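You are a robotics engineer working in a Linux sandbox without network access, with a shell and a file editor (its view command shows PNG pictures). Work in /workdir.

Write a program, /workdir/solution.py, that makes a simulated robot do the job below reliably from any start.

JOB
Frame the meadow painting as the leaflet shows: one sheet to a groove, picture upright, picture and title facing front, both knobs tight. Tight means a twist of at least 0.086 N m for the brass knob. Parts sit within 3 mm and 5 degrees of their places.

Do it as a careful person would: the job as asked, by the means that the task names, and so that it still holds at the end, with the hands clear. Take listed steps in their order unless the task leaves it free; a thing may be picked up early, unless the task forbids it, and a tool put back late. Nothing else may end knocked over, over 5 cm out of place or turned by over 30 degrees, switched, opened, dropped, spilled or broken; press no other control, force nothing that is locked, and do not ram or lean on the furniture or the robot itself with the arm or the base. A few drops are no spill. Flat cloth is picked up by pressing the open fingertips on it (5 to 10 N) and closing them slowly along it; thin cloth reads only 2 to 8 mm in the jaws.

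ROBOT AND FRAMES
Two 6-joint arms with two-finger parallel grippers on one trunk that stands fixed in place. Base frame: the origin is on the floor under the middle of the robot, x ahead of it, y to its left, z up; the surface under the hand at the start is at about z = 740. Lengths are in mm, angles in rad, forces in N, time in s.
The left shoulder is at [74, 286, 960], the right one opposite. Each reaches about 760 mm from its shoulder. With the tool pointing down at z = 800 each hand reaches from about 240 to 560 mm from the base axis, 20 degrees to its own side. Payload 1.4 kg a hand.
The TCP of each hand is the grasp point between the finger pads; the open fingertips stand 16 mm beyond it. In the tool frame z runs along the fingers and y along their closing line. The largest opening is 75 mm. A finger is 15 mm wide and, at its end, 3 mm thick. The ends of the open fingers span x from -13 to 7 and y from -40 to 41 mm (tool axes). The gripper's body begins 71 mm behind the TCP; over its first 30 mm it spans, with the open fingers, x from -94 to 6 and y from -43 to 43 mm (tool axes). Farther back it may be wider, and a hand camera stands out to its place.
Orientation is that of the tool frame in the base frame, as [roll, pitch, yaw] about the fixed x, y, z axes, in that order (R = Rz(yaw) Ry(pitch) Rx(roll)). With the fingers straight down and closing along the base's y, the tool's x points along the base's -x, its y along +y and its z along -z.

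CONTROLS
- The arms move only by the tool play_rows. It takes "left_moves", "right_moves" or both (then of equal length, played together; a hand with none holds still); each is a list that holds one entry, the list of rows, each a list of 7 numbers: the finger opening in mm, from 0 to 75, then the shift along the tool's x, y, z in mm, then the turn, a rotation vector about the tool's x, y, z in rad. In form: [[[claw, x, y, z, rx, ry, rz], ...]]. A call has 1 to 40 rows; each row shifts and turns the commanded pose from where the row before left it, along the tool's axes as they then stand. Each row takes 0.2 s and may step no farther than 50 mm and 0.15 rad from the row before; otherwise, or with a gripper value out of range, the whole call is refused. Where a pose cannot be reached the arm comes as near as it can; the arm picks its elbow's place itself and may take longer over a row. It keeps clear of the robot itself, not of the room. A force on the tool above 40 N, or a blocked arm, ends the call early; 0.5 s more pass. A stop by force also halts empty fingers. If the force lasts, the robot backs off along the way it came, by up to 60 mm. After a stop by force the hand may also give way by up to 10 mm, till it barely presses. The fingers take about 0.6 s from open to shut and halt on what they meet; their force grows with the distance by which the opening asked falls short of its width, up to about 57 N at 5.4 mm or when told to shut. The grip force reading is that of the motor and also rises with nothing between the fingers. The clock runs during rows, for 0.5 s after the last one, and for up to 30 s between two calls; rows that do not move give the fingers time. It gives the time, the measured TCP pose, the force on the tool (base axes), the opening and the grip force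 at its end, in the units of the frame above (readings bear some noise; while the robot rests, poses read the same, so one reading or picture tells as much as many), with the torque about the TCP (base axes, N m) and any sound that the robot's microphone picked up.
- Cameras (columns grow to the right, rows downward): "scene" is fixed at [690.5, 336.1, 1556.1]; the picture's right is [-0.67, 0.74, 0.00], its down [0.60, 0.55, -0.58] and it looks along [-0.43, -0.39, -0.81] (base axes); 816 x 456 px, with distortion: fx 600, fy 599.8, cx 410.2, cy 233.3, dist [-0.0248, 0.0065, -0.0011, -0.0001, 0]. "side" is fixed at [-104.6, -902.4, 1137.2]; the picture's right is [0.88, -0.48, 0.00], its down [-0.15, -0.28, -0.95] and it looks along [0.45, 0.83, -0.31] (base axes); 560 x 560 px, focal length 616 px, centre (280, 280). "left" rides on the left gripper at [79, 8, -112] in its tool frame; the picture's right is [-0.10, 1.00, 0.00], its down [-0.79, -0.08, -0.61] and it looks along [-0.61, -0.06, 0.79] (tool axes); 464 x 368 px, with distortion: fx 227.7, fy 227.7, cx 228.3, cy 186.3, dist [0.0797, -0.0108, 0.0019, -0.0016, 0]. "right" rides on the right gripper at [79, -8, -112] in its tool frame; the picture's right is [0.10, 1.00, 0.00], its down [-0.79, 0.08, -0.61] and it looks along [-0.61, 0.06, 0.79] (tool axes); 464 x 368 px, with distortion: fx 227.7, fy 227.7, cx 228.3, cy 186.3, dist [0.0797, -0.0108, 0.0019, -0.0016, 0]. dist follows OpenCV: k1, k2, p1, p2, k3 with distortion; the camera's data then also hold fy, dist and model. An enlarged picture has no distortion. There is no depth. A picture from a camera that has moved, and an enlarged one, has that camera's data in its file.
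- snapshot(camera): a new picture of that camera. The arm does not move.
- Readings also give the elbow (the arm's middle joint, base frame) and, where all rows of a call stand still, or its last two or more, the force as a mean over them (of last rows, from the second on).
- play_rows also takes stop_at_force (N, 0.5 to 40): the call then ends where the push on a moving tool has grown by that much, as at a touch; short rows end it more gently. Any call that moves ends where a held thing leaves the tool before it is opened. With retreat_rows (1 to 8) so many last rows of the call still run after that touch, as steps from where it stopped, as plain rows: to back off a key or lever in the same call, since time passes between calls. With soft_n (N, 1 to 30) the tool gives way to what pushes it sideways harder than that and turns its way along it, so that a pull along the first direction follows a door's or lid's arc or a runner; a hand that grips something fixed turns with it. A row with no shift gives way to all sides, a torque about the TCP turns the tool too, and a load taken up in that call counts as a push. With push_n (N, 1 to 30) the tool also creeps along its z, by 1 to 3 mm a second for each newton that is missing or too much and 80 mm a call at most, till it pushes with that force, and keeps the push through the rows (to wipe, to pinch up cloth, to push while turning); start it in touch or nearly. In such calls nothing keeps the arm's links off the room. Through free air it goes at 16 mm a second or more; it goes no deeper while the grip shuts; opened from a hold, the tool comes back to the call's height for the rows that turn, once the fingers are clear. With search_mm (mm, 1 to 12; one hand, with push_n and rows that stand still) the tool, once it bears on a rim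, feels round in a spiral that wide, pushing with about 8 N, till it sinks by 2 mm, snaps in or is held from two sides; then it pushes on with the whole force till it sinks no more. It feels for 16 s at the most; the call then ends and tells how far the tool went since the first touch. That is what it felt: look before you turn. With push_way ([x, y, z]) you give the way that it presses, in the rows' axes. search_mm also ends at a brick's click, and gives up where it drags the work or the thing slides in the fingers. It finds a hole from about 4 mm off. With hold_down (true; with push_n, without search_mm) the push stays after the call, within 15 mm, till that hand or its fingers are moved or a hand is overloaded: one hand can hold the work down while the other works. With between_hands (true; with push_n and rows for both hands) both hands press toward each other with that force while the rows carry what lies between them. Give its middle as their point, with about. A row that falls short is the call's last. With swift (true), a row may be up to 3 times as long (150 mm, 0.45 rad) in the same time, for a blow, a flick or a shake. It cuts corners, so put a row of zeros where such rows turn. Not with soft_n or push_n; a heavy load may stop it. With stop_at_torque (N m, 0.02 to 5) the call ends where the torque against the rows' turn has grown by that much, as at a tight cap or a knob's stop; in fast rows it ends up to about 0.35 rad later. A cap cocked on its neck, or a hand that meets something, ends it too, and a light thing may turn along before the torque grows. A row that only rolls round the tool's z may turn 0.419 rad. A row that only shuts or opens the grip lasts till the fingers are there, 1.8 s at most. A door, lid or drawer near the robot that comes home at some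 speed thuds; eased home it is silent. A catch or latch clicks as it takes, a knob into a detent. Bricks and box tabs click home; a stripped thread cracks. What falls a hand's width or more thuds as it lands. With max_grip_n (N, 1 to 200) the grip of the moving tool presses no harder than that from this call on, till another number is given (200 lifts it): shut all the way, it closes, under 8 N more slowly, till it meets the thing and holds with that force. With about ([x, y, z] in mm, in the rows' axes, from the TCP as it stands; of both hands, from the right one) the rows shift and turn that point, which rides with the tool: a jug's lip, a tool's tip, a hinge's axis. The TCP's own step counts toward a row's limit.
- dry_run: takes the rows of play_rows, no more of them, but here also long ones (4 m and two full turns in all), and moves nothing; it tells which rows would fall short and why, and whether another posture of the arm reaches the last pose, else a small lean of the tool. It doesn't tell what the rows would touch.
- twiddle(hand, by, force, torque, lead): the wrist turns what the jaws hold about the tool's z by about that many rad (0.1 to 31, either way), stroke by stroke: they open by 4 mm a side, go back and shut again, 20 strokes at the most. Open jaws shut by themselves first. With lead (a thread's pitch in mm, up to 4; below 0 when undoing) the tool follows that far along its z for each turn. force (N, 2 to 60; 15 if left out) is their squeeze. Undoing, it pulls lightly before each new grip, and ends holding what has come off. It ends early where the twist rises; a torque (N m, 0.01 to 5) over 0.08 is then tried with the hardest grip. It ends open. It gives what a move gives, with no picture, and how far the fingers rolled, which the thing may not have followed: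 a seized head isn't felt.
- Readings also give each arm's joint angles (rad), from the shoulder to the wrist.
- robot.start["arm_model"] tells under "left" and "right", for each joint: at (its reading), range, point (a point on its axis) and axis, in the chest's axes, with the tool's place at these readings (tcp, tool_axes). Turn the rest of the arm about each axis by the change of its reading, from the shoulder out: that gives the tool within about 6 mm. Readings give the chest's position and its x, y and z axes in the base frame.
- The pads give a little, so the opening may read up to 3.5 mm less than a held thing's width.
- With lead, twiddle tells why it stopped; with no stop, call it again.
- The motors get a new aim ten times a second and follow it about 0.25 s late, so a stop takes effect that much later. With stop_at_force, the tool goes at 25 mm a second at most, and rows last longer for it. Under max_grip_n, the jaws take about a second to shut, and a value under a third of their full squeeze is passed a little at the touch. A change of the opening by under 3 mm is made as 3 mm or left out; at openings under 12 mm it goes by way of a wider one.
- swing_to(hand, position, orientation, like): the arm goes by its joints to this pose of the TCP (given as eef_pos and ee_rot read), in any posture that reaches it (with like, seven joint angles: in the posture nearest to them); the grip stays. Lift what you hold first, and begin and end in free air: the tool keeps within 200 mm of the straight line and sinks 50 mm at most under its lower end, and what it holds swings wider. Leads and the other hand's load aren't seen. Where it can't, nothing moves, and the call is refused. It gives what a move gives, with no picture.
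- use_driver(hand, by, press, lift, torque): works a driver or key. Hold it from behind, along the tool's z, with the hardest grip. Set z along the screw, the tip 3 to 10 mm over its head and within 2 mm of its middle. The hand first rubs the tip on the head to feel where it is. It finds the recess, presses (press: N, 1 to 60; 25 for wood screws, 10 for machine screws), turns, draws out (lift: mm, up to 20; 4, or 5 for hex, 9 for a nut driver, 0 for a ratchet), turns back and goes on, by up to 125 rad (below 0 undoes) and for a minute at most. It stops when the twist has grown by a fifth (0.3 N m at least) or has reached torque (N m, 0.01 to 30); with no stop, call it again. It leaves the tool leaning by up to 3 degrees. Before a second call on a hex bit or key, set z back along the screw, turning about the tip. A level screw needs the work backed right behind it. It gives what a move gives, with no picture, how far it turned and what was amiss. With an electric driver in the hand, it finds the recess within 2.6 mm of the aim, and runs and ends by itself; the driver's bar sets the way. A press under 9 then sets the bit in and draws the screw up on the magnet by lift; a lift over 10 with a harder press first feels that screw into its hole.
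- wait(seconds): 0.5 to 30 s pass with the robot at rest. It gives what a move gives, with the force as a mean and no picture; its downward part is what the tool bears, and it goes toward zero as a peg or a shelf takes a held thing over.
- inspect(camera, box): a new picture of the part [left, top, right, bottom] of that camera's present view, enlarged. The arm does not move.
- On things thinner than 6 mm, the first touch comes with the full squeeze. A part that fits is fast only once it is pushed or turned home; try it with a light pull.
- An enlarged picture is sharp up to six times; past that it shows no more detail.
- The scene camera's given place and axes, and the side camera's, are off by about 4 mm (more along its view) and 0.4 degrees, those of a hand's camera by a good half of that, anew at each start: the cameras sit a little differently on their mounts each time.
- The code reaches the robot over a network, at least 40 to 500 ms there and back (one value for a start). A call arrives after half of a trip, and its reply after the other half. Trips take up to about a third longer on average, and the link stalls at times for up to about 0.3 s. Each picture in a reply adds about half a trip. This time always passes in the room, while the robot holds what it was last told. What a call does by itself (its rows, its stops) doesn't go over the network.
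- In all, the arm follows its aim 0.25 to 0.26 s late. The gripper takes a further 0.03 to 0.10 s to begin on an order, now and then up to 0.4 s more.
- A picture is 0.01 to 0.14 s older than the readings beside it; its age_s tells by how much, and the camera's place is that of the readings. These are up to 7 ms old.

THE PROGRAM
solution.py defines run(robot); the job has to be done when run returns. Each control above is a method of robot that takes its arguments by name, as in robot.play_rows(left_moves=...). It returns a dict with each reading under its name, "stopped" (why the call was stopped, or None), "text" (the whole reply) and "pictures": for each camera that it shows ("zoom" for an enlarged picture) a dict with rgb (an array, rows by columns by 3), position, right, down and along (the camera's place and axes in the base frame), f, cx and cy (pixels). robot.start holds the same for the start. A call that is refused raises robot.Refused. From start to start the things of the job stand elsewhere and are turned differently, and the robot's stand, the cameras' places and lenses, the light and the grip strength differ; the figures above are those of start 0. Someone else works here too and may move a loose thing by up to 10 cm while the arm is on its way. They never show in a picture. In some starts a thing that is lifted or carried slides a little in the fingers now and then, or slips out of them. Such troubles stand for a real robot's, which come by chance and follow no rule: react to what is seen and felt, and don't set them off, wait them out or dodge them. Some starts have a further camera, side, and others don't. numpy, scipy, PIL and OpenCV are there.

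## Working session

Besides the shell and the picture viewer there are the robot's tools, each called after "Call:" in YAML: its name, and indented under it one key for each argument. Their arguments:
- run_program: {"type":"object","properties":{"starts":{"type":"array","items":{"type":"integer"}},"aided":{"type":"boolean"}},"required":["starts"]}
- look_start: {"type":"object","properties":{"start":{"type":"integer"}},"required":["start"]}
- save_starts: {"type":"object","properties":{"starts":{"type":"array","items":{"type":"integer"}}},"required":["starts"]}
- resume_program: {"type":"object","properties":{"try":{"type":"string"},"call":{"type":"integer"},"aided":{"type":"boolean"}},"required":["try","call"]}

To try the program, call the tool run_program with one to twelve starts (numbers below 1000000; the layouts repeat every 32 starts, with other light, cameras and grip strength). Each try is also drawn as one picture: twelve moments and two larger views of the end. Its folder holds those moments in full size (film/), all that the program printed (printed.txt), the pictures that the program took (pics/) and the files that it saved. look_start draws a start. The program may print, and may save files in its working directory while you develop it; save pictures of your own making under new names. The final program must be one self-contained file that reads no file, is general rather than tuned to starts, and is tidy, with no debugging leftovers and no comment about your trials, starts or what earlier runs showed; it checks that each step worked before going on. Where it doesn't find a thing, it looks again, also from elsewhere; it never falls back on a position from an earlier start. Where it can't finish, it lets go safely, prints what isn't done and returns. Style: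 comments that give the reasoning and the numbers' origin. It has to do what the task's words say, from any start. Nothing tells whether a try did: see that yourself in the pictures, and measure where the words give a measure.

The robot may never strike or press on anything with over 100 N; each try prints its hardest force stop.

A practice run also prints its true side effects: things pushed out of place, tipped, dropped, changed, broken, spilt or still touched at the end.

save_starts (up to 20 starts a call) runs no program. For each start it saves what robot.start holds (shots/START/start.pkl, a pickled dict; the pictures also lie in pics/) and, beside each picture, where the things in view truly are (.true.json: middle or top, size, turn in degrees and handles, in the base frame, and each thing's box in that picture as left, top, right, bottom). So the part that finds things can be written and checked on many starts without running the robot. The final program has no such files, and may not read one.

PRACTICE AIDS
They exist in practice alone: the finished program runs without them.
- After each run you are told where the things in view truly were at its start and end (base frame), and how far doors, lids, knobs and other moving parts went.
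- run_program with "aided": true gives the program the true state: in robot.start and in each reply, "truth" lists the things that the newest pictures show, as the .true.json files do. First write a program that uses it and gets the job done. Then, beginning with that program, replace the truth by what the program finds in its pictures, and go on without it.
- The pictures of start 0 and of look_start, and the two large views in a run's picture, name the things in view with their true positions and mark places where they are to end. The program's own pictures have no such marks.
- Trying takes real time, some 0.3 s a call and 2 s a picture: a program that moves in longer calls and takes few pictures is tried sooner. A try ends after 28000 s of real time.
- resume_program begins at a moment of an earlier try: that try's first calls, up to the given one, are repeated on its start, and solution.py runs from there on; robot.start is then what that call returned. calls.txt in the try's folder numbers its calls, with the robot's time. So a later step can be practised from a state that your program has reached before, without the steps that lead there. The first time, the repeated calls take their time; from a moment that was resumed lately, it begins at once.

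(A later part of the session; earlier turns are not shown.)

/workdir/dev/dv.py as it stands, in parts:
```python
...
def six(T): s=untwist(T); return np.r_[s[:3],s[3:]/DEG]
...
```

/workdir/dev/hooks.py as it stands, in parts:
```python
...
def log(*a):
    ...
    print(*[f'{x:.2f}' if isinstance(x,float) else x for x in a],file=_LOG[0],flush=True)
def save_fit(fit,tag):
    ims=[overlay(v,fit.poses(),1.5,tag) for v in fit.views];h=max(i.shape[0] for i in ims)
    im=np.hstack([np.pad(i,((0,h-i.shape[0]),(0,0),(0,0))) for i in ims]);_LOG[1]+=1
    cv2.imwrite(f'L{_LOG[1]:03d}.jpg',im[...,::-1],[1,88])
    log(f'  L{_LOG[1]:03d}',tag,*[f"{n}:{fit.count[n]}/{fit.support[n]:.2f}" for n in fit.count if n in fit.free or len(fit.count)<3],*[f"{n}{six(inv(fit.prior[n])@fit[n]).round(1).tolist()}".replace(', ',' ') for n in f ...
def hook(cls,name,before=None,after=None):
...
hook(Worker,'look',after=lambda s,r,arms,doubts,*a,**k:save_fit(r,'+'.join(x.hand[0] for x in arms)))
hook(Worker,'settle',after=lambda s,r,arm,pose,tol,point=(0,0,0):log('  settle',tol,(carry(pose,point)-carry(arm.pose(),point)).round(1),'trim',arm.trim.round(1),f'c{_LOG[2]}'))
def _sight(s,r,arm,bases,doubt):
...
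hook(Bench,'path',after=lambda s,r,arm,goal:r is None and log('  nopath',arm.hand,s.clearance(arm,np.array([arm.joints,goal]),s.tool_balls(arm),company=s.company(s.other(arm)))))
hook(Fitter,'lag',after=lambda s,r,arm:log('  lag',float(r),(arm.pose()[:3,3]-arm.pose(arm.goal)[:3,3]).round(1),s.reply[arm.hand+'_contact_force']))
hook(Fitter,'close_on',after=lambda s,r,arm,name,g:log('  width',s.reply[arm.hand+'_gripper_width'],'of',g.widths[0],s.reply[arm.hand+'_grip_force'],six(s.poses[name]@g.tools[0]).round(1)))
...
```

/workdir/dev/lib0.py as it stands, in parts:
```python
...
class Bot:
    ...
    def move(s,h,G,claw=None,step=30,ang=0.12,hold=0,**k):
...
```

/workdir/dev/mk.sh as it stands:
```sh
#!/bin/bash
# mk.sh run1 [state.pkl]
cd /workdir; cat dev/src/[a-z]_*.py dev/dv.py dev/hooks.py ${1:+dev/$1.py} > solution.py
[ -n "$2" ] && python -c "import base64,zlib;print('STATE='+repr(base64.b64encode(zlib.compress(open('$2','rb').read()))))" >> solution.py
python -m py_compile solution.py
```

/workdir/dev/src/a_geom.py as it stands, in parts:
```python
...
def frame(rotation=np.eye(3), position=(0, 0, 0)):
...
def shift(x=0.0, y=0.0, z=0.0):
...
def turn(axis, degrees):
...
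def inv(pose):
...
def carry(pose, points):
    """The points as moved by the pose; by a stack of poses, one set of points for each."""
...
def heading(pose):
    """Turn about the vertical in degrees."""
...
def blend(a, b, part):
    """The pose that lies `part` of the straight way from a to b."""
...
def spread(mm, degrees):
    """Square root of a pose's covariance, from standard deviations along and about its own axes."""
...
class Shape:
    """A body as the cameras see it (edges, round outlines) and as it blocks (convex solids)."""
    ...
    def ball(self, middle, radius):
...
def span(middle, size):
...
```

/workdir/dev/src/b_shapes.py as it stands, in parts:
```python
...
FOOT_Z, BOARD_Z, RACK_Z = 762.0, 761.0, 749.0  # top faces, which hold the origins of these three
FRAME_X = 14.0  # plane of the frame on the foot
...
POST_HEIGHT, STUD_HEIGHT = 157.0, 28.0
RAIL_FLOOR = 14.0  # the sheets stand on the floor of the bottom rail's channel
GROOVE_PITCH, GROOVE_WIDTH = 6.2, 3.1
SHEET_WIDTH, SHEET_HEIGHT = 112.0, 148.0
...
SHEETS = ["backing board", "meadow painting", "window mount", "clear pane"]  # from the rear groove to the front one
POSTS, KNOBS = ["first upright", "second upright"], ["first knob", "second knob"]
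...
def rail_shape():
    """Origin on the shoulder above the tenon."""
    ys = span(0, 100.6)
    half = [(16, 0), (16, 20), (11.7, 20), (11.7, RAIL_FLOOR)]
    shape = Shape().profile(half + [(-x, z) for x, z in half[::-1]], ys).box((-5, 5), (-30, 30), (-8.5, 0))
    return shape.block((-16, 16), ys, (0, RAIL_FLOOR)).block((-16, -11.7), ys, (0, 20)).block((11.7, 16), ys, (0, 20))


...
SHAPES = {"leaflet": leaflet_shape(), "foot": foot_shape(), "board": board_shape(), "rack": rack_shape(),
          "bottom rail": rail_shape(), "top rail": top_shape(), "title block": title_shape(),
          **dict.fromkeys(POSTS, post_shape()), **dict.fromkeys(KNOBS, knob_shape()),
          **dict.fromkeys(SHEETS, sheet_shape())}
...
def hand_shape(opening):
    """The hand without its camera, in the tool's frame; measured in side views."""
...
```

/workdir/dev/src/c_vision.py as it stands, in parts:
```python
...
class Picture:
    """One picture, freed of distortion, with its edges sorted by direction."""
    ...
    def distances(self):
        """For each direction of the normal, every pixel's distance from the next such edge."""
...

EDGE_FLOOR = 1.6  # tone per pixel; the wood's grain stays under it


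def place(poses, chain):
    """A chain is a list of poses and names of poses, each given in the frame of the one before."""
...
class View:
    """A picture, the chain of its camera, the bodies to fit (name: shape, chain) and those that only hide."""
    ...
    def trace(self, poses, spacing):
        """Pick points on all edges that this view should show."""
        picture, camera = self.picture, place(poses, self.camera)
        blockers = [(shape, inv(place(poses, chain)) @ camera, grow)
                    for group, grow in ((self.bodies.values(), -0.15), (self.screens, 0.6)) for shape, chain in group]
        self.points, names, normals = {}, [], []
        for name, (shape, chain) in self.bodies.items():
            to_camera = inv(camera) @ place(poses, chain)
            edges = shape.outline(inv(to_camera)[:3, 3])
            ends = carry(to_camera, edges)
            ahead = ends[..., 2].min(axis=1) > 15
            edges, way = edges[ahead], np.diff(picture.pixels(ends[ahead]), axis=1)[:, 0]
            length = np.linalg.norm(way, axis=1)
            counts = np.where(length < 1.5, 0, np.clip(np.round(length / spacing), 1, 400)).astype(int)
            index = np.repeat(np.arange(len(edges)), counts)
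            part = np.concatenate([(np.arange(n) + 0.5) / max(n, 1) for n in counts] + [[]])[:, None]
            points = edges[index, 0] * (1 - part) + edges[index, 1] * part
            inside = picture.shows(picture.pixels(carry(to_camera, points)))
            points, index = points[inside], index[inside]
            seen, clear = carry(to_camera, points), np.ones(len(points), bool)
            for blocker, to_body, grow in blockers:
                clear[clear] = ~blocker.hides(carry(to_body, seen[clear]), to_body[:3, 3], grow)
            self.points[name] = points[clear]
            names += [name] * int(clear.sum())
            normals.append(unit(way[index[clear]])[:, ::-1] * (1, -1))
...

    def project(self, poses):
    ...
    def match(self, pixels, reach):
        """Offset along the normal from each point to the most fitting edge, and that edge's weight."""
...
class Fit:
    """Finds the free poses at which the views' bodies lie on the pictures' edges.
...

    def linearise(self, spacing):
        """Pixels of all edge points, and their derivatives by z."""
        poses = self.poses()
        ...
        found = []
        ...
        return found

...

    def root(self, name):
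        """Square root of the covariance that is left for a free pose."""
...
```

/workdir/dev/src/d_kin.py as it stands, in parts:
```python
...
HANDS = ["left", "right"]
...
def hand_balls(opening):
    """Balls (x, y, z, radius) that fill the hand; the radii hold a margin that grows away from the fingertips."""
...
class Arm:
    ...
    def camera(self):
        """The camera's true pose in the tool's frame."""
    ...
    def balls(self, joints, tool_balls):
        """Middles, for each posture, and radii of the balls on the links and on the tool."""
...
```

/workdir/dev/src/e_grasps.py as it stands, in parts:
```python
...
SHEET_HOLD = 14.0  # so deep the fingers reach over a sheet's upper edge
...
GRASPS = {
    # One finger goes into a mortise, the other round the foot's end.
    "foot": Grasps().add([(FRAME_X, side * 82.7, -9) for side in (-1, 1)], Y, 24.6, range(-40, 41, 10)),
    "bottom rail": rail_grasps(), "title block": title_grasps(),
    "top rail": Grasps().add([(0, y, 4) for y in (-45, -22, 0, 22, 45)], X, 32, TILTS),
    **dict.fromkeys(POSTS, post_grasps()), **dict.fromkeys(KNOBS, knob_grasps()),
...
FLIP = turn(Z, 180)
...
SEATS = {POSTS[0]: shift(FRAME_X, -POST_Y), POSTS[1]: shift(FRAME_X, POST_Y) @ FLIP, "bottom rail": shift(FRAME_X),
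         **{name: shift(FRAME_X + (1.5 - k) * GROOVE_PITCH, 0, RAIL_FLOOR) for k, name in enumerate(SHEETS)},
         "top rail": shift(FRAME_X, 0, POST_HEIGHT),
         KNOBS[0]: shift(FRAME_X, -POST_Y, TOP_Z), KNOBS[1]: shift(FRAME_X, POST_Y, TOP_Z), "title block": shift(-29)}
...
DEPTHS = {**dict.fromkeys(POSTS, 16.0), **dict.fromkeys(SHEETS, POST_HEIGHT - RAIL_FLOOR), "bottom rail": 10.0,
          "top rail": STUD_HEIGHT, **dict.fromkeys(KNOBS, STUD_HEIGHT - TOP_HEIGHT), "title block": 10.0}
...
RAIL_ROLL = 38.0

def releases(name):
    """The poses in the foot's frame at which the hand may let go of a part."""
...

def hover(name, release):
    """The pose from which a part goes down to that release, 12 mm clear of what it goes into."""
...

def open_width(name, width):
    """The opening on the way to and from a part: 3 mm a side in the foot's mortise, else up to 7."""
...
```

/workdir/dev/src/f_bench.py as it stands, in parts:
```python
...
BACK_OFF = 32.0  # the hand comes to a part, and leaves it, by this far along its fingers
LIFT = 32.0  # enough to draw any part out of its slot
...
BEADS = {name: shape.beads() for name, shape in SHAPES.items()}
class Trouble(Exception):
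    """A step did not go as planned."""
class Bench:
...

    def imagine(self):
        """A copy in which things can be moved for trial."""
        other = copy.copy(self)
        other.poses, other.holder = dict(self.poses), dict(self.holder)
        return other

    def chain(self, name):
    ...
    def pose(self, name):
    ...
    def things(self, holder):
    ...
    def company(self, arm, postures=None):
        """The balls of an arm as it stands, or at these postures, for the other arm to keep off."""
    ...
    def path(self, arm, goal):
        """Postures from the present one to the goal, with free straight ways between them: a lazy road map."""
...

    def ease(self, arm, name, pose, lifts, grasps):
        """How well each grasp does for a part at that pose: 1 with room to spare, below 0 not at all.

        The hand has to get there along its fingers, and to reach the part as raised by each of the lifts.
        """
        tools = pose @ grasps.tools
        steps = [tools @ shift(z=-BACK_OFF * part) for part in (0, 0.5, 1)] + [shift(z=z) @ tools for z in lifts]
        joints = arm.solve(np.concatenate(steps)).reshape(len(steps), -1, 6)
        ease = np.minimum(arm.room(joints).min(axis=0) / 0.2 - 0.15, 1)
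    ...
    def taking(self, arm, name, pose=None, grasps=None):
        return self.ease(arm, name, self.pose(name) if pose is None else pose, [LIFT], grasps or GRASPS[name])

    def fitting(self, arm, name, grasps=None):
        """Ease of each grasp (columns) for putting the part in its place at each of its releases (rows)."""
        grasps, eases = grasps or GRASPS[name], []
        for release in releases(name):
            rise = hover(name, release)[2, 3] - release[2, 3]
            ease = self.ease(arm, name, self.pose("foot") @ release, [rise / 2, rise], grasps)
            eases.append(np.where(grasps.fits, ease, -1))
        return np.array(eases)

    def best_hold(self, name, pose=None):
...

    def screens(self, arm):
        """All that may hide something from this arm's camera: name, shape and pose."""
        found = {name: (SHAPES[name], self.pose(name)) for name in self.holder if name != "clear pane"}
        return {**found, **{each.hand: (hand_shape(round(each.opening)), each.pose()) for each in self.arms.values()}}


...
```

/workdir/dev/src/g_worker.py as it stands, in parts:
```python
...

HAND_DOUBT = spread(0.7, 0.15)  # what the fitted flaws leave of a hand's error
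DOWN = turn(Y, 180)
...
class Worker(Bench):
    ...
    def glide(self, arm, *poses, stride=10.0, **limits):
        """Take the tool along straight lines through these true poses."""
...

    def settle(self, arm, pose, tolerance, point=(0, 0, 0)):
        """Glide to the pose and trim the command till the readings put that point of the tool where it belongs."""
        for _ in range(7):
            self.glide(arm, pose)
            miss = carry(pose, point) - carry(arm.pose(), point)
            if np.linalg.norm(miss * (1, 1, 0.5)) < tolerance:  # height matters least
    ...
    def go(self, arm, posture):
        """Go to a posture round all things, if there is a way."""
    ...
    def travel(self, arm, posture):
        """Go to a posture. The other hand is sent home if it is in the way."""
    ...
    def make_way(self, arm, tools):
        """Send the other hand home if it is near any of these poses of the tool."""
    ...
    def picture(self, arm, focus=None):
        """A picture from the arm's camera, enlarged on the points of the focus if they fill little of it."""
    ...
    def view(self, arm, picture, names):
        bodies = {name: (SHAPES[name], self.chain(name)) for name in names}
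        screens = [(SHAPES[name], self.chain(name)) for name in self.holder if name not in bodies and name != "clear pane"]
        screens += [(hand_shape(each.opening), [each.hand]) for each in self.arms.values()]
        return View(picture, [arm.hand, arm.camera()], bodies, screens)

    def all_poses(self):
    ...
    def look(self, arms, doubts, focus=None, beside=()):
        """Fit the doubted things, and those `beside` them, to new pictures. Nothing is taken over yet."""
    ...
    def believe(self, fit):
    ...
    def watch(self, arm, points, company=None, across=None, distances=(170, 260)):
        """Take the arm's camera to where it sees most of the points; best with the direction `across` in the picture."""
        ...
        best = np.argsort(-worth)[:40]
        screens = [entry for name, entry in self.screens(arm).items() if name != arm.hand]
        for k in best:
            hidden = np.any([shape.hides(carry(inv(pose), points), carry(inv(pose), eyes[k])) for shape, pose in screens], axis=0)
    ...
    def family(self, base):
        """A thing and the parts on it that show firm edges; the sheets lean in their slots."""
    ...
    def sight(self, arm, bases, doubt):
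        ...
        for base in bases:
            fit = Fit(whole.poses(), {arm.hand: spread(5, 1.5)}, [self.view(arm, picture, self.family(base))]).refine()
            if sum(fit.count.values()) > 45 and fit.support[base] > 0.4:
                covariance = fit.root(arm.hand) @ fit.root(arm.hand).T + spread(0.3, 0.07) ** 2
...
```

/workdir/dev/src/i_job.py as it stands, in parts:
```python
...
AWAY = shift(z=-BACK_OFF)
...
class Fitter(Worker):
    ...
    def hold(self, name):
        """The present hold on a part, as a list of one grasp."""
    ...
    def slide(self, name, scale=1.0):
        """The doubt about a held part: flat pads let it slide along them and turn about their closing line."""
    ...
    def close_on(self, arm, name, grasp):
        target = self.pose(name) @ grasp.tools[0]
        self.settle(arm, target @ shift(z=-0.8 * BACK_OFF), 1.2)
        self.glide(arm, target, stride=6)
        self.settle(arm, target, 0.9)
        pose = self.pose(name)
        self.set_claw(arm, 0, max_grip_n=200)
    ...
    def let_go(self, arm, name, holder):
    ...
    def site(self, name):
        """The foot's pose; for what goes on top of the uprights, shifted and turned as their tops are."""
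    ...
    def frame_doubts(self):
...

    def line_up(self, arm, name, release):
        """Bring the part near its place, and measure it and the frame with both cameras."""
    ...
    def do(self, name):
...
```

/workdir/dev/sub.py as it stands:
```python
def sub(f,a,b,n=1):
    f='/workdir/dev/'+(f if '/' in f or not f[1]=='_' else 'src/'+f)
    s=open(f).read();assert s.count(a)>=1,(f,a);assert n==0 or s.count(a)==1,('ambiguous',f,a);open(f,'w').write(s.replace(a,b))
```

```bash
cd /workdir && python - <<'E'
import sys;sys.path.insert(0,'/workdir/dev')
from sub import sub
# ---- vision
sub('c_vision.py','''            edges, way = edges[ahead], np.diff(picture.pixels(ends[ahead]), axis=1)[:, 0]
''','''            edges, depths, way = edges[ahead], ends[ahead, :, 2:], np.diff(picture.pixels(ends[ahead]), axis=1)[:, 0]
''')
sub('c_vision.py','''            points = edges[index, 0] * (1 - part) + edges[index, 1] * part
''','''            # Spaced evenly in the picture, not along the edge.
            part = part * depths[index, 0] / (part * depths[index, 0] + (1 - part) * depths[index, 1])
            points = edges[index, 0] * (1 - part) + edges[index, 1] * part
''')
s=open('dev/src/c_vision.py').read()
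a=s.index('    def linearise(');b=s.index('    def root(')
s=s[:a]+'''    def linearise(self, views, spacing):
        """For each view, the pixels of its edge points and their derivatives by z."""
        poses = self.poses()
        nudged = [self.poses(self.z + 1e-3 * step) for step in np.eye(len(self.z))]
        found = []
        for view in views:
            view.trace(poses, spacing)
            pixels = view.project(poses)
            found.append((pixels, np.stack([(view.project(p) - pixels) / 1e-3 for p in nudged], axis=2)))
        return found

    def search(self, view, samples=3000):
        """Anneal a swarm of guesses, from the doubt that is left down to about two pixels in this view."""
        random, ((pixels, rates),) = np.random.default_rng(0), self.linearise([view], 5)
        if len(pixels) < 6:
            return
        # A small body gets as many votes as a large one.
        _, body, counts = np.unique(view.names, return_inverse=True, return_counts=True)
        pick = random.random(len(pixels)) < 260 / len(counts) / counts[body]
        root, normals = np.linalg.cholesky(self.covariance), view.normals[pick]
        pixels, rates = pixels[pick], rates[pick] @ root
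        bins = np.round(np.arctan2(normals[:, 1], normals[:, 0]) / np.pi * Picture.BINS).astype(int) % Picture.BINS
        _, sizes, modes = np.linalg.svd(rates.reshape(-1, len(self.z)) / np.sqrt(len(rates)), full_matrices=False)

        def scores(swarm, width):
            u, v = (np.clip(pixels[:, k] + 1.5 + swarm @ rates[:, k].T, 0, view.picture.size[k] + 1).astype(int) for k in (0, 1))
            far = view.picture.distances()[bins, v, u]
            # A point that has left the picture speaks neither for nor against the guess.
            return np.where(far == 255, 0.2, 1 / (1 + (far / width) ** 2)).mean(axis=1) - 0.004 * (swarm ** 2).sum(axis=1)

        swarm = 1.2 * random.standard_normal((3 * samples, len(self.z))) * (np.arange(3 * samples) > 0)[:, None]
        width = max(2.0, sizes[0] / 7)
        for left in range(int(np.log(width / 1.5) / np.log(1.45)) + 2, -1, -1):
            ranked = swarm[np.argsort(-scores(swarm, width))]
            # Guesses that are nearly alike count once, so that rival solutions stay alive.
            cells = np.round(ranked[:samples // 2] @ modes.T * sizes / (2 * width))
            best = ranked[np.sort(np.unique(cells, axis=0, return_index=True)[1])[:8 + 8 * left]]
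            stride = np.minimum(0.6, width / np.maximum(sizes, 1e-6))
            noise = random.standard_normal((samples, len(sizes))) * stride * random.uniform(0.2, 1.2, (samples, 1))
            swarm = np.r_[best, best[random.integers(len(best), size=samples)] + noise @ modes]
            width = max(1.5, width / 1.45)
        self.z = self.z + root @ best[0]

    def refine(self, views, reaches=(3, 2, 1.5, 1.2)):
        """Robust Gauss-Newton steps on the distances from the points to the nearest edges."""
        for reach in reaches:
            found = self.linearise(views, 6)
            rate = np.concatenate([np.einsum("nk,nkd->nd", v.normals, r) for v, (_, r) in zip(views, found)])
            offset, worth = np.concatenate([v.match(p, reach) for v, (p, _) in zip(views, found)], axis=1)
            step = np.zeros(len(self.z))
            for _ in range(6):
                weight = EDGE_TRUST * worth / (1 + ((offset - rate @ step) / (0.5 * reach)) ** 2) ** 2
                information = np.eye(len(step)) + rate.T @ (rate * weight[:, None])
                step = np.linalg.solve(information, rate.T @ (weight * offset) - self.z)
            self.z = self.z + step
        self.covariance = np.linalg.inv(information)
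        names = np.concatenate([view.names for view in views])
        met = (np.abs(offset - rate @ step) < 1.0) & (worth > 0.3)
        self.count = {name: int(met[names == name].sum()) for view in views for name in view.bodies}
        self.support = {name: count / max(1, (names == name).sum()) for name, count in self.count.items()}
        return self

    def solve(self):
        """Take in the views one after the other, and keep the order that does best."""
        trials = []
        for views in itertools.permutations(self.views):
            trials.append(copy.copy(self))
            for k, view in enumerate(views):
                trials[-1].search(view)
                trials[-1].refine(views[:k + 1])
        return max(trials, key=lambda fit: sum(share * min(fit.count[name], 60) for name, share in fit.support.items())
                   - 0.1 * fit.z @ fit.z)

'''+s[b:]
s=s.replace('''EDGE_FLOOR = 1.6  # tone per pixel; the wood's grain stays under it
''','''EDGE_FLOOR = 1.6  # tone per pixel; the wood's grain stays under it
EDGE_TRUST = 0.5  # weight of an edge point; neighbours share their errors, so it counts as 1.4 pixels of noise
''')
open('dev/src/c_vision.py','w').write(s)
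sub('g_worker.py','''            fit = Fit(whole.poses(), {arm.hand: spread(5, 1.5)}, [self.view(arm, picture, self.family(base))]).refine()
''','''            views = [self.view(arm, picture, self.family(base))]
            fit = Fit(whole.poses(), {arm.hand: spread(5, 1.5)}, views).refine(views)
''')
sub('g_worker.py','HAND_DOUBT = spread(0.7, 0.15)','HAND_DOUBT = spread(1.5, 0.3)')
sub('g_worker.py','''        screens = [(SHAPES[name], self.chain(name)) for name in self.holder if name not in bodies and name != "clear pane"]
        screens += [(hand_shape(each.opening), [each.hand]) for each in self.arms.values()]
        return View(picture, [arm.hand, arm.camera()], bodies, screens)
''','''        return View(picture, [arm.hand, arm.camera()], bodies, self.screens(arm, names))
''')
sub('g_worker.py','''        screens = [entry for name, entry in self.screens(arm).items() if name != arm.hand]
''','''        screens = [(shape, place(self.all_poses(), chain)) for shape, chain in self.screens(arm) if chain != [arm.hand]]
''')
sub('f_bench.py','''    def screens(self, arm):
        """All that may hide something from this arm's camera: name, shape and pose."""
        found = {name: (SHAPES[name], self.pose(name)) for name in self.holder if name != "clear pane"}
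        return {**found, **{each.hand: (hand_shape(round(each.opening)), each.pose()) for each in self.arms.values()}}
''','''    def screens(self, arm, apart_from=()):
        """All that may hide something from this arm's camera, each as shape and chain."""
        other, limbs = self.other(arm), Shape()
        middles, radii = other.balls(other.joints[None], hand_balls(other.opening)[-6:])
        for middle, radius in zip(middles[0], radii):
            limbs.ball(middle, radius)
        return ([(SHAPES[name], self.chain(name)) for name in self.holder if name not in (*apart_from, "clear pane")]
                + [(hand_shape(each.opening), [each.hand]) for each in self.arms.values()] + [(limbs, [])])
''')
sub('f_bench.py','''    def imagine(self):
        """A copy in which things can be moved for trial."""
        other = copy.copy(self)
        other.poses, other.holder = dict(self.poses), dict(self.holder)
        return other
''','''    def imagine(self):
        """A copy in which things can be moved for trial."""
        other = copy.copy(self)
        other.poses, other.holder = dict(self.poses), dict(self.holder)
        return other
''')
# ---- ways
s=open('dev/src/e_grasps.py').read()
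a=s.index('def releases(');b=s.index('def open_width(')
s=s[:a]+'''def ways(name):
    """Each way into a part's seat, as poses in the foot's frame: from where it waits to where the hand lets go."""
    seat = SEATS[name]
    above = shift(z=DEPTHS[name] + 12) @ seat
    if name in SHEETS:
        # The studs leave a sheet only 5 mm a side, so it waits in front of them. The fingers are thicker than the
        # gap to the next sheet, so they let go early, and the groove guides the sheet the rest of the way.
        return [np.array([shift(-30) @ above, above, shift(z=80) @ seat, shift(z=SHEET_HOLD + 2.5) @ seat])]
    found = np.array([above, blend(above, seat, 0.5), seat])
    if name == "bottom rail":
        rolled = seat @ shift(-18, 0, 0.5) @ turn(Y, -RAIL_ROLL) @ shift(16)
        found = np.array([shift(-42, 0, 45) @ rolled, shift(z=45) @ rolled, rolled])
    return [found, found @ FLIP] if name.endswith("rail") else [found]


'''+s[b:]
open('dev/src/e_grasps.py','w').write(s)
sub('f_bench.py','''    def ease(self, arm, name, pose, lifts, grasps):
        """How well each grasp does for a part at that pose: 1 with room to spare, below 0 not at all.

        The hand has to get there along its fingers, and to reach the part as raised by each of the lifts.
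        """
        tools = pose @ grasps.tools
        steps = [tools @ shift(z=-BACK_OFF * part) for part in (0, 0.5, 1)] + [shift(z=z) @ tools for z in lifts]
''','''    def ease(self, arm, name, way, grasps):
        """How well each grasp does for a part that goes this way: 1 with room to spare, below 0 not at all.

        At the way's last pose the hand also has to come or leave along its fingers.
        """
        steps = [pose @ grasps.tools for pose in way]
        steps += [steps[-1] @ shift(z=-BACK_OFF * part) for part in (0.5, 1)]
''')
sub('f_bench.py','''        return self.ease(arm, name, self.pose(name) if pose is None else pose, [LIFT], grasps or GRASPS[name])
''','''        pose = self.pose(name) if pose is None else pose
        return self.ease(arm, name, [shift(z=LIFT) @ pose, pose], grasps or GRASPS[name])
''')
sub('f_bench.py','''        """Ease of each grasp (columns) for putting the part in its place at each of its releases (rows)."""
        grasps, eases = grasps or GRASPS[name], []
        for release in releases(name):
            rise = hover(name, release)[2, 3] - release[2, 3]
            ease = self.ease(arm, name, self.pose("foot") @ release, [rise / 2, rise], grasps)
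            eases.append(np.where(grasps.fits, ease, -1))
        return np.array(eases)
''','''        """Ease of each grasp (columns) for putting the part in its place by each of its ways (rows)."""
        grasps = grasps or GRASPS[name]
        return np.array([np.where(grasps.fits, self.ease(arm, name, self.pose("foot") @ way, grasps), -1) for way in ways(name)])
''')
sub('g_worker.py','''    def settle(self, arm, pose, tolerance, point=(0, 0, 0)):
        """Glide to the pose and trim the command till the readings put that point of the tool where it belongs."""
        for _ in range(7):
            self.glide(arm, pose)
''','''    def settle(self, arm, pose, tolerance, point=(0, 0, 0), run_up=()):
        """Glide to the pose and trim the command till the readings put that point of the tool where it belongs.

        Friction holds the joints back by up to 2 mm against the way they go, so a run-up in the direction of the
        move that follows makes the trim hold good for that move.
        """
        for _ in range(7):
            self.glide(arm, *run_up, pose, stride=4)
''')
s=open('dev/src/i_job.py').read()
a=s.index('    def line_up(');b=s.index('    def do(')
s=s[:a]+'''    def line_up(self, arm, name, way):
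        """Bring the part to where it waits, and the other hand's camera to where it can watch."""
        tools = self.site(name) @ way @ inv(self.poses[name])
        tools = np.r_[tools, tools[-1:] @ AWAY]
        self.make_way(arm, tools)
        self.travel(arm, arm.solve(tools[0])[0])
        self.watch(self.other(arm), carry(self.pose("foot"), self.mouth(name)), self.company(arm, arm.solve(tools)),
                   self.pose("foot")[:3, 1] if name in SHEETS else None)
        self.measure(arm, name)

    def measure(self, arm, name):
        """Fit the held part and the frame in both cameras."""
        beads = carry(self.pose(name), BEADS[name])
        focus = np.r_[carry(self.pose("foot"), self.mouth(name)), beads[beads[:, 2] < beads[:, 2].min() + 50]]
        self.believe(self.look([arm, self.other(arm)], {**self.frame_doubts(), name: self.slide(name)}, focus,
                               [part for part in self.things("foot") if part.endswith("rail")]))

    def steer(self, arm, name, *poses, **how):
        """Take the held part through these poses in the frame of its site."""
        self.glide(arm, *(self.site(name) @ np.array(poses) @ inv(self.poses[name])), **how)

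    def aim_at(self, arm, name, pose, point, onward=-Z):
        """Bring that point of the part to where it is at this pose, ready to go onward."""
        start, end = self.site(name) @ np.array([shift(*-7 * onward) @ pose, pose]) @ inv(self.poses[name])
        self.settle(arm, end, 0.6, carry(self.poses[name], point), [start])

    def lag(self, arm, onward=-Z):
        """How far the hand stays short of where it was sent, along a direction in the foot's frame."""
        return (arm.pose(arm.goal) - arm.pose())[:3, 3] @ self.pose("foot")[:3, :3] @ onward

    def insert(self, arm, name, way):
        """Lower a part with tenons or holes into its seat."""
        depth, seat = DEPTHS[name], way[-1]
        tip = (0, 0, 0 if name == "top rail" else -depth)
        for attempt in range(4):
            self.aim_at(arm, name, shift(z=depth + 3) @ seat, tip)
            self.measure(arm, name)
            self.aim_at(arm, name, shift(z=depth + 3) @ seat, tip)
            # The arm gives 2 mm for each newton. So lightly pressed, a part that stands on the rim follows a circle.
            circle = [shift(*min(a / 80, 4) * turn(Z, a)[:3, 0], ) @ shift(z=depth - 2 - a / 360) @ seat for a in range(0, 721, 30)]
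            self.steer(arm, name, *circle * (attempt > 1), shift(z=depth - 10) @ seat, stride=2.5)
            if self.lag(arm) < 5:
                self.steer(arm, name, shift(z=-4) @ seat, stride=2.5)
                if self.lag(arm) < 7:
                    return self.steer(arm, name, shift(z=-1) @ seat)
            self.measure(arm, name)
            self.steer(arm, name, way[0], stride=4)
        raise Trouble(f"the {name} did not go in")

    def thread(self, arm, name, mouth, gate, width):
        """Get a part in between the uprights, where it has less than 1 mm of room a side.

        It goes in by one corner, which then pushes its upright aside. At the pose `mouth` the part's leading edge
        lies along the y of the `gate`, and it goes on against the gate's z.
        """
        def tipped(side, out, height, degrees=4):
            corner = side * width / 2
            return gate @ shift(0, corner + side * out, height) @ turn(X, -degrees * side) @ shift(0, -corner) @ inv(gate) @ mouth

        def room(side):
            return arm.room(arm.solve(self.site(name) @ tipped(side, -2.5, 4) @ inv(self.poses[name])))[0]

        side, onward = max((-1, 1), key=room), -gate[:3, 2]
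        corner = carry(inv(mouth) @ gate, (0, side * width / 2, 0))
        self.steer(arm, name, tipped(side, 0, 12, 0))
        for _ in range(3):
            self.aim_at(arm, name, tipped(side, -2.5, 4), corner, onward)
            self.measure(arm, name)
            self.aim_at(arm, name, tipped(side, -2.5, 4), corner, onward)
            self.steer(arm, name, tipped(side, -2.5, -4.5), tipped(side, 2.5, -4.5), tipped(side, 2.5, -12), tipped(side, 2, -20, 1), stride=2)
            if self.lag(arm, onward) < 6:
                return
            self.measure(arm, name)
            self.steer(arm, name, tipped(side, 0, 12), stride=4)
        raise Trouble(f"the {name} did not get in between the uprights")

    def fit_sheet(self, arm, name, way):
        mouth = shift(z=DEPTHS[name]) @ SEATS[name]
        self.thread(arm, name, mouth, mouth, SHEET_WIDTH)
        self.steer(arm, name, shift(z=-28) @ mouth, stride=2)
        tips = carry(self.site(name) @ way[-1] @ inv(self.poses[name]), [(-6, 0, 16), (6, 0, 16)])[:, 2].min()
        # However the sheet sits in the fingers, their tips stop just above the sheets that are in.
        self.steer(arm, name, shift(z=FOOT_Z + RAIL_FLOOR + SHEET_HEIGHT + 2.5 - tips) @ way[-1], stride=7)
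        if self.lag(arm) > 6:
            raise Trouble(f"the {name} sticks in its grooves")

    def fit_rail(self, arm, name, way):
        corners = carry(way[1], SHAPES[name].corners)
        lead = corners[corners[:, 0].argmax()]
        gate = shift(FRAME_X - 16, 0, lead[2]) @ turn(Y, -90)
        self.thread(arm, name, shift(FRAME_X - 16 - lead[0]) @ way[1], gate, RAIL_LENGTH)
        self.steer(arm, name, way[1], shift(z=12) @ way[-1], stride=3)
        self.measure(arm, name)
        self.aim_at(arm, name, shift(z=5) @ way[-1], (0, 0, -10))
        self.steer(arm, name, shift(z=-1) @ way[-1], stride=2)
        self.measure(arm, name)

    def fit_part(self, arm, name):
        choice = self.fitting(arm, name, self.hold(name))[:, 0].argmax()
        way = ways(name)[choice]
        self.line_up(arm, name, way)
        (self.fit_sheet if name in SHEETS else self.fit_rail if name == "bottom rail" else self.insert)(arm, name, way)
        self.let_go(arm, name, "foot")
        self.poses[name] = SEATS[name] @ (FLIP if choice else np.eye(4))
        other = self.other(arm)
        beads = carry(self.pose(name), BEADS[name])
        fit = self.look([arm, other], {**self.frame_doubts(), name: spread((2, 1, 3), (1, 5 if name == "bottom rail" else 1, 1))}, beads)
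        self.believe(fit)

'''+s[b:]
s=s.replace('''        self.settle(arm, target @ shift(z=-0.8 * BACK_OFF), 1.2)
        self.glide(arm, target, stride=6)
        self.settle(arm, target, 0.9)
''','''        self.settle(arm, target @ shift(z=-0.8 * BACK_OFF), 1.5, run_up=[target @ AWAY])
        self.settle(arm, target, 1.0)
''')
open('dev/src/i_job.py','w').write(s)
sub('b_shapes.py','RAIL_FLOOR = 14.0','RAIL_LENGTH = 100.6\nRAIL_FLOOR = 14.0')
sub('b_shapes.py','ys = span(0, 100.6)','ys = span(0, RAIL_LENGTH)')
sub('hooks.py',"lambda s,r,arm,pose,tol,point=(0,0,0):","lambda s,r,arm,pose,tol,point=(0,0,0),run_up=():")
sub('hooks.py',"after=lambda s,r,arm:log('  lag'","after=lambda s,r,arm,*a:log('  lag'")
sub('hooks.py',"hook(Fitter,'lag'","""def _meas(s,r,arm,name):
    log('    at',name,six(inv(s.site(name)@SEATS[name])@s.pose(name)@(FLIP if name.endswith('rail') and abs(heading(inv(s.site(name))@s.pose(name)))>90 else np.eye(4))).round(1))
hook(Fitter,'measure',after=_meas)
hook(Fitter,'lag'""")
sub('hooks.py',"*[f\"{n}{six(inv(fit.prior[n])@fit[n]).round(1).tolist()}\".replace(', ',' ') for n in fit.free])","*[f\"{sh(n)}{six(inv(fit.prior[n])@fit[n]).round(1).tolist()}\".replace(', ',' ').replace('-0.0','0').replace('0.0','0') for n in fit.free if n in fit.count and fit.count[n] or n in HANDS])")
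sub('hooks.py','''f"{n}:{fit.count[n]}/{fit.support[n]:.2f}" for n in fit.count if n in fit.free or len(fit.count)<3]''','''f"{sh(n)}:{fit.count[n]}/{fit.support[n]:.2f}" for n in fit.count if fit.count[n] or n not in POSTS]''')
sub('hooks.py','def save_fit',"def sh(n): return {'first upright':'u1','second upright':'u2','first knob':'k1','second knob':'k2','left':'L','right':'R'}.get(n,n.split()[0])\ndef save_fit")
E
dev/mk.sh run1
```

```text
(no output)
```

Call:
run_program:
  starts: [6,0,5,1]
  aided: true

```text
start 6: the program ran to its end; ended at 514 s after 262 calls; force stops 0; side effects: frame mount is still touched; picture: runs/012_start6/film.png
truly, at the start (base frame, mm): frame foot middle [414.0, -136.0, 751.0], turned -109.0 degrees; frame upright middle [440.0, -307.0, 845.0], turned -81.0 degrees; frame upright middle [451.0, -377.0, 845.0], turned -81.0 degrees; bottom rail middle [228.0, -351.0, 755.0], turned 79.0 degrees; top rail middle [343.0, -458.0, 771.0], turned -81.0 degrees; title block middle [227.0, -240.0, 752.0], turned 134.0 degrees; clear pane middle [296.0, 203.0, 823.0], turned -86.0 degrees; window mount middle [302.0, 63.0, 823.0], turned -86.0 degrees; meadow painting middle [398.0, 210.0, 823.0], turned -86.0 degrees; backing board middle [407.0, 70.0, 823.0], turned -86.0 degrees; brass knob middle [315.0, -310.0, 772.0], turned -81.0 degrees; brass knob middle [322.0, -355.0, 772.0], turned -81.0 degrees; sheet rack middle [349.0, 136.0, 755.0], turned -86.0 degrees; frame parts board middle [393.0, -404.0, 750.0], turned -81.0 degrees; frame leaflet middle [642.0, -148.0, 873.0], turned -92.0 degrees
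truly, at the end (base frame, mm): frame foot middle [414.0, -136.0, 751.0], turned -109.0 degrees; frame upright middle [408.0, -199.0, 846.0], turned -109.0 degrees; frame upright middle [447.0, -83.0, 846.0], turned 71.0 degrees; bottom rail middle [427.0, -141.0, 767.0], turned -109.0 degrees; top rail middle [343.0, -458.0, 771.0], turned -81.0 degrees; clear pane middle [294.0, 208.0, 823.0], turned -86.0 degrees; window mount middle [300.0, 79.0, 823.0], turned -86.0 degrees; meadow painting middle [430.0, -143.0, 850.0], turned -109.0 degrees; backing board middle [437.0, -143.0, 850.0], turned -109.0 degrees; brass knob middle [315.0, -310.0, 772.0], turned -81.0 degrees; brass knob middle [322.0, -355.0, 772.0], turned -81.0 degrees; sheet rack middle [349.0, 141.0, 755.0], turned -86.0 degrees; frame leaflet middle [642.0, -148.0, 873.0], turned -92.0 degrees
window mount the right hand was stopped: it fell short

start 0: the program ran to its end; ended at 523 s after 243 calls; force stops 0; side effects: none; picture: runs/012_start0/film.png
truly, at the start (base frame, mm): frame foot middle [380.0, -136.0, 751.0], turned -88.0 degrees; frame upright middle [427.0, -351.0, 845.0], turned -91.0 degrees; frame upright middle [425.0, -421.0, 845.0], turned -91.0 degrees; bottom rail middle [492.0, -307.0, 755.0], turned 71.0 degrees; top rail middle [304.0, -481.0, 771.0], turned -91.0 degrees; title block middle [203.0, -118.0, 752.0], turned -130.0 degrees; clear pane middle [322.0, 197.0, 823.0], turned -87.0 degrees; window mount middle [325.0, 57.0, 823.0], turned -87.0 degrees; meadow painting middle [424.0, 202.0, 823.0], turned -87.0 degrees; backing board middle [431.0, 62.0, 823.0], turned -87.0 degrees; brass knob middle [303.0, -331.0, 772.0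], turned -91.0 degrees; brass knob middle [302.0, -376.0, 772.0], turned -91.0 degrees; sheet rack middle [374.0, 130.0, 755.0], turned -87.0 degrees; frame parts board middle [363.0, -437.0, 750.0], turned -91.0 degrees; frame leaflet middle [635.0, -140.0, 873.0], turned -90.0 degrees
truly, at the end (base frame, mm): frame foot middle [380.0, -136.0, 751.0], turned -88.0 degrees; frame upright middle [399.0, -201.0, 847.0], turned -89.0 degrees; frame upright middle [396.0, -70.0, 847.0], turned 92.0 degrees; bottom rail middle [391.0, -136.0, 772.0], turned 92.0 degrees; top rail middle [304.0, -481.0, 771.0], turned -91.0 degrees; title block middle [203.0, -118.0, 752.0], turned -130.0 degrees; clear pane middle [322.0, 197.0, 823.0], turned -87.0 degrees; window mount middle [394.0, -134.0, 868.0], turned -90.0 degrees; meadow painting middle [402.0, -134.0, 865.0], turned -89.0 degrees; backing board middle [407.0, -136.0, 855.0], turned -89.0 degrees; brass knob middle [303.0, -331.0, 772.0], turned -91.0 degrees; brass knob middle [302.0, -376.0, 772.0], turned -91.0 degrees; frame leaflet middle [635.0, -140.0, 873.0], turned -90.0 degrees; sheet rack middle [374.0, 129.0, 755.0], turned -87.0 degrees; frame parts board middle [363.0, -437.0, 750.0], turned -91.0 degrees
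clear pane no way to take the clear pane

start 5: the program ran to its end; ended at 440 s after 219 calls; force stops 0; side effects: frame backing is still touched; picture: runs/012_start5/film.png
truly, at the start (base frame, mm): frame foot middle [504.0, 16.0, 751.0], turned -102.0 degrees; frame upright middle [547.0, -206.0, 845.0], turned -100.0 degrees; frame upright middle [535.0, -275.0, 845.0], turned -100.0 degrees; bottom rail middle [364.0, -113.0, 755.0], turned 173.0 degrees; top rail middle [406.0, -317.0, 771.0], turned -100.0 degrees; title block middle [343.0, -44.0, 752.0], turned -10.0 degrees; clear pane middle [422.0, 351.0, 823.0], turned -93.0 degrees; window mount middle [411.0, 212.0, 823.0], turned -93.0 degrees; meadow painting middle [524.0, 346.0, 823.0], turned -93.0 degrees; backing board middle [517.0, 206.0, 823.0], turned -93.0 degrees; brass knob middle [428.0, -168.0, 772.0], turned -100.0 degrees; brass knob middle [420.0, -213.0, 772.0], turned -100.0 degrees; frame parts board middle [471.0, -282.0, 750.0], turned -100.0 degrees; sheet rack middle [467.0, 279.0, 755.0], turned -93.0 degrees
truly, at the end (base frame, mm): frame foot middle [504.0, 16.0, 751.0], turned -102.0 degrees; frame upright middle [505.0, -47.0, 846.0], turned -102.0 degrees; frame upright middle [530.0, 73.0, 846.0], turned 78.0 degrees; bottom rail middle [518.0, 13.0, 767.0], turned -102.0 degrees; top rail middle [406.0, -317.0, 771.0], turned -100.0 degrees; title block middle [343.0, -44.0, 752.0], turned -10.0 degrees; clear pane middle [422.0, 351.0, 823.0], turned -93.0 degrees; window mount middle [411.0, 212.0, 823.0], turned -93.0 degrees; meadow painting middle [524.0, 346.0, 823.0], turned -93.0 degrees; backing board middle [526.0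, 14.0, 1011.0], turned -102.0 degrees; brass knob middle [428.0, -168.0, 772.0], turned -100.0 degrees; brass knob middle [420.0, -213.0, 772.0], turned -100.0 degrees; sheet rack middle [467.0, 279.0, 755.0], turned -93.0 degrees; frame leaflet middle [741.0, 29.0, 873.0], turned -99.0 degrees; frame parts board middle [471.0, -282.0, 750.0], turned -100.0 degrees
backing board the backing board did not get in between the uprights

start 1: the program ran to its end; ended at 965 s after 459 calls; force stops 0; side effects: frame title is still touched; picture: runs/012_start1/film.png
truly, at the start (base frame, mm): frame foot middle [458.0, -36.0, 751.0], turned -96.0 degrees; frame upright middle [498.0, -205.0, 845.0], turned -90.0 degrees; frame upright middle [498.0, -275.0, 845.0], turned -90.0 degrees; bottom rail middle [282.0, -385.0, 755.0], turned 98.0 degrees; top rail middle [378.0, -338.0, 771.0], turned -90.0 degrees; title block middle [287.0, -208.0, 752.0], turned -102.0 degrees; clear pane middle [381.0, 292.0, 823.0], turned -83.0 degrees; window mount middle [395.0, 152.0, 823.0], turned -83.0 degrees; meadow painting middle [482.0, 305.0, 823.0], turned -83.0 degrees; backing board middle [500.0, 166.0, 823.0], turned -83.0 degrees; brass knob middle [374.0, -188.0, 772.0], turned -90.0 degrees; brass knob middle [374.0, -233.0, 772.0], turned -90.0 degrees; sheet rack middle [438.0, 228.0, 755.0], turned -83.0 degrees; frame parts board middle [436.0, -293.0, 750.0], turned -90.0 degrees; frame leaflet middle [691.0, -11.0, 873.0], turned -90.0 degrees
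truly, at the end (base frame, mm): frame foot middle [459.0, -36.0, 751.0], turned -96.0 degrees; frame upright middle [466.0, -98.0, 846.0], turned -97.0 degrees; frame upright middle [480.0, 23.0, 846.0], turned 84.0 degrees; bottom rail middle [473.0, -38.0, 767.0], turned -96.0 degrees; top rail middle [472.0, -37.0, 929.0], turned 84.0 degrees; title block middle [429.0, -37.0, 778.0], turned -96.0 degrees; clear pane middle [464.0, -36.0, 850.0], turned -97.0 degrees; window mount middle [470.0, -37.0, 850.0], turned -96.0 degrees; meadow painting middle [476.0, -38.0, 850.0], turned -96.0 degrees; backing board middle [482.0, -39.0, 850.0], turned -97.0 degrees; brass knob middle [374.0, -188.0, 772.0], turned -90.0 degrees; brass knob middle [374.0, -233.0, 772.0], turned -90.0 degrees; sheet rack middle [437.0, 228.0, 755.0], turned -83.0 degrees; frame parts board middle [436.0, -293.0, 750.0], turned -90.0 degrees; frame leaflet middle [691.0, -11.0, 873.0], turned -90.0 degrees
title block the title block did not go in
```

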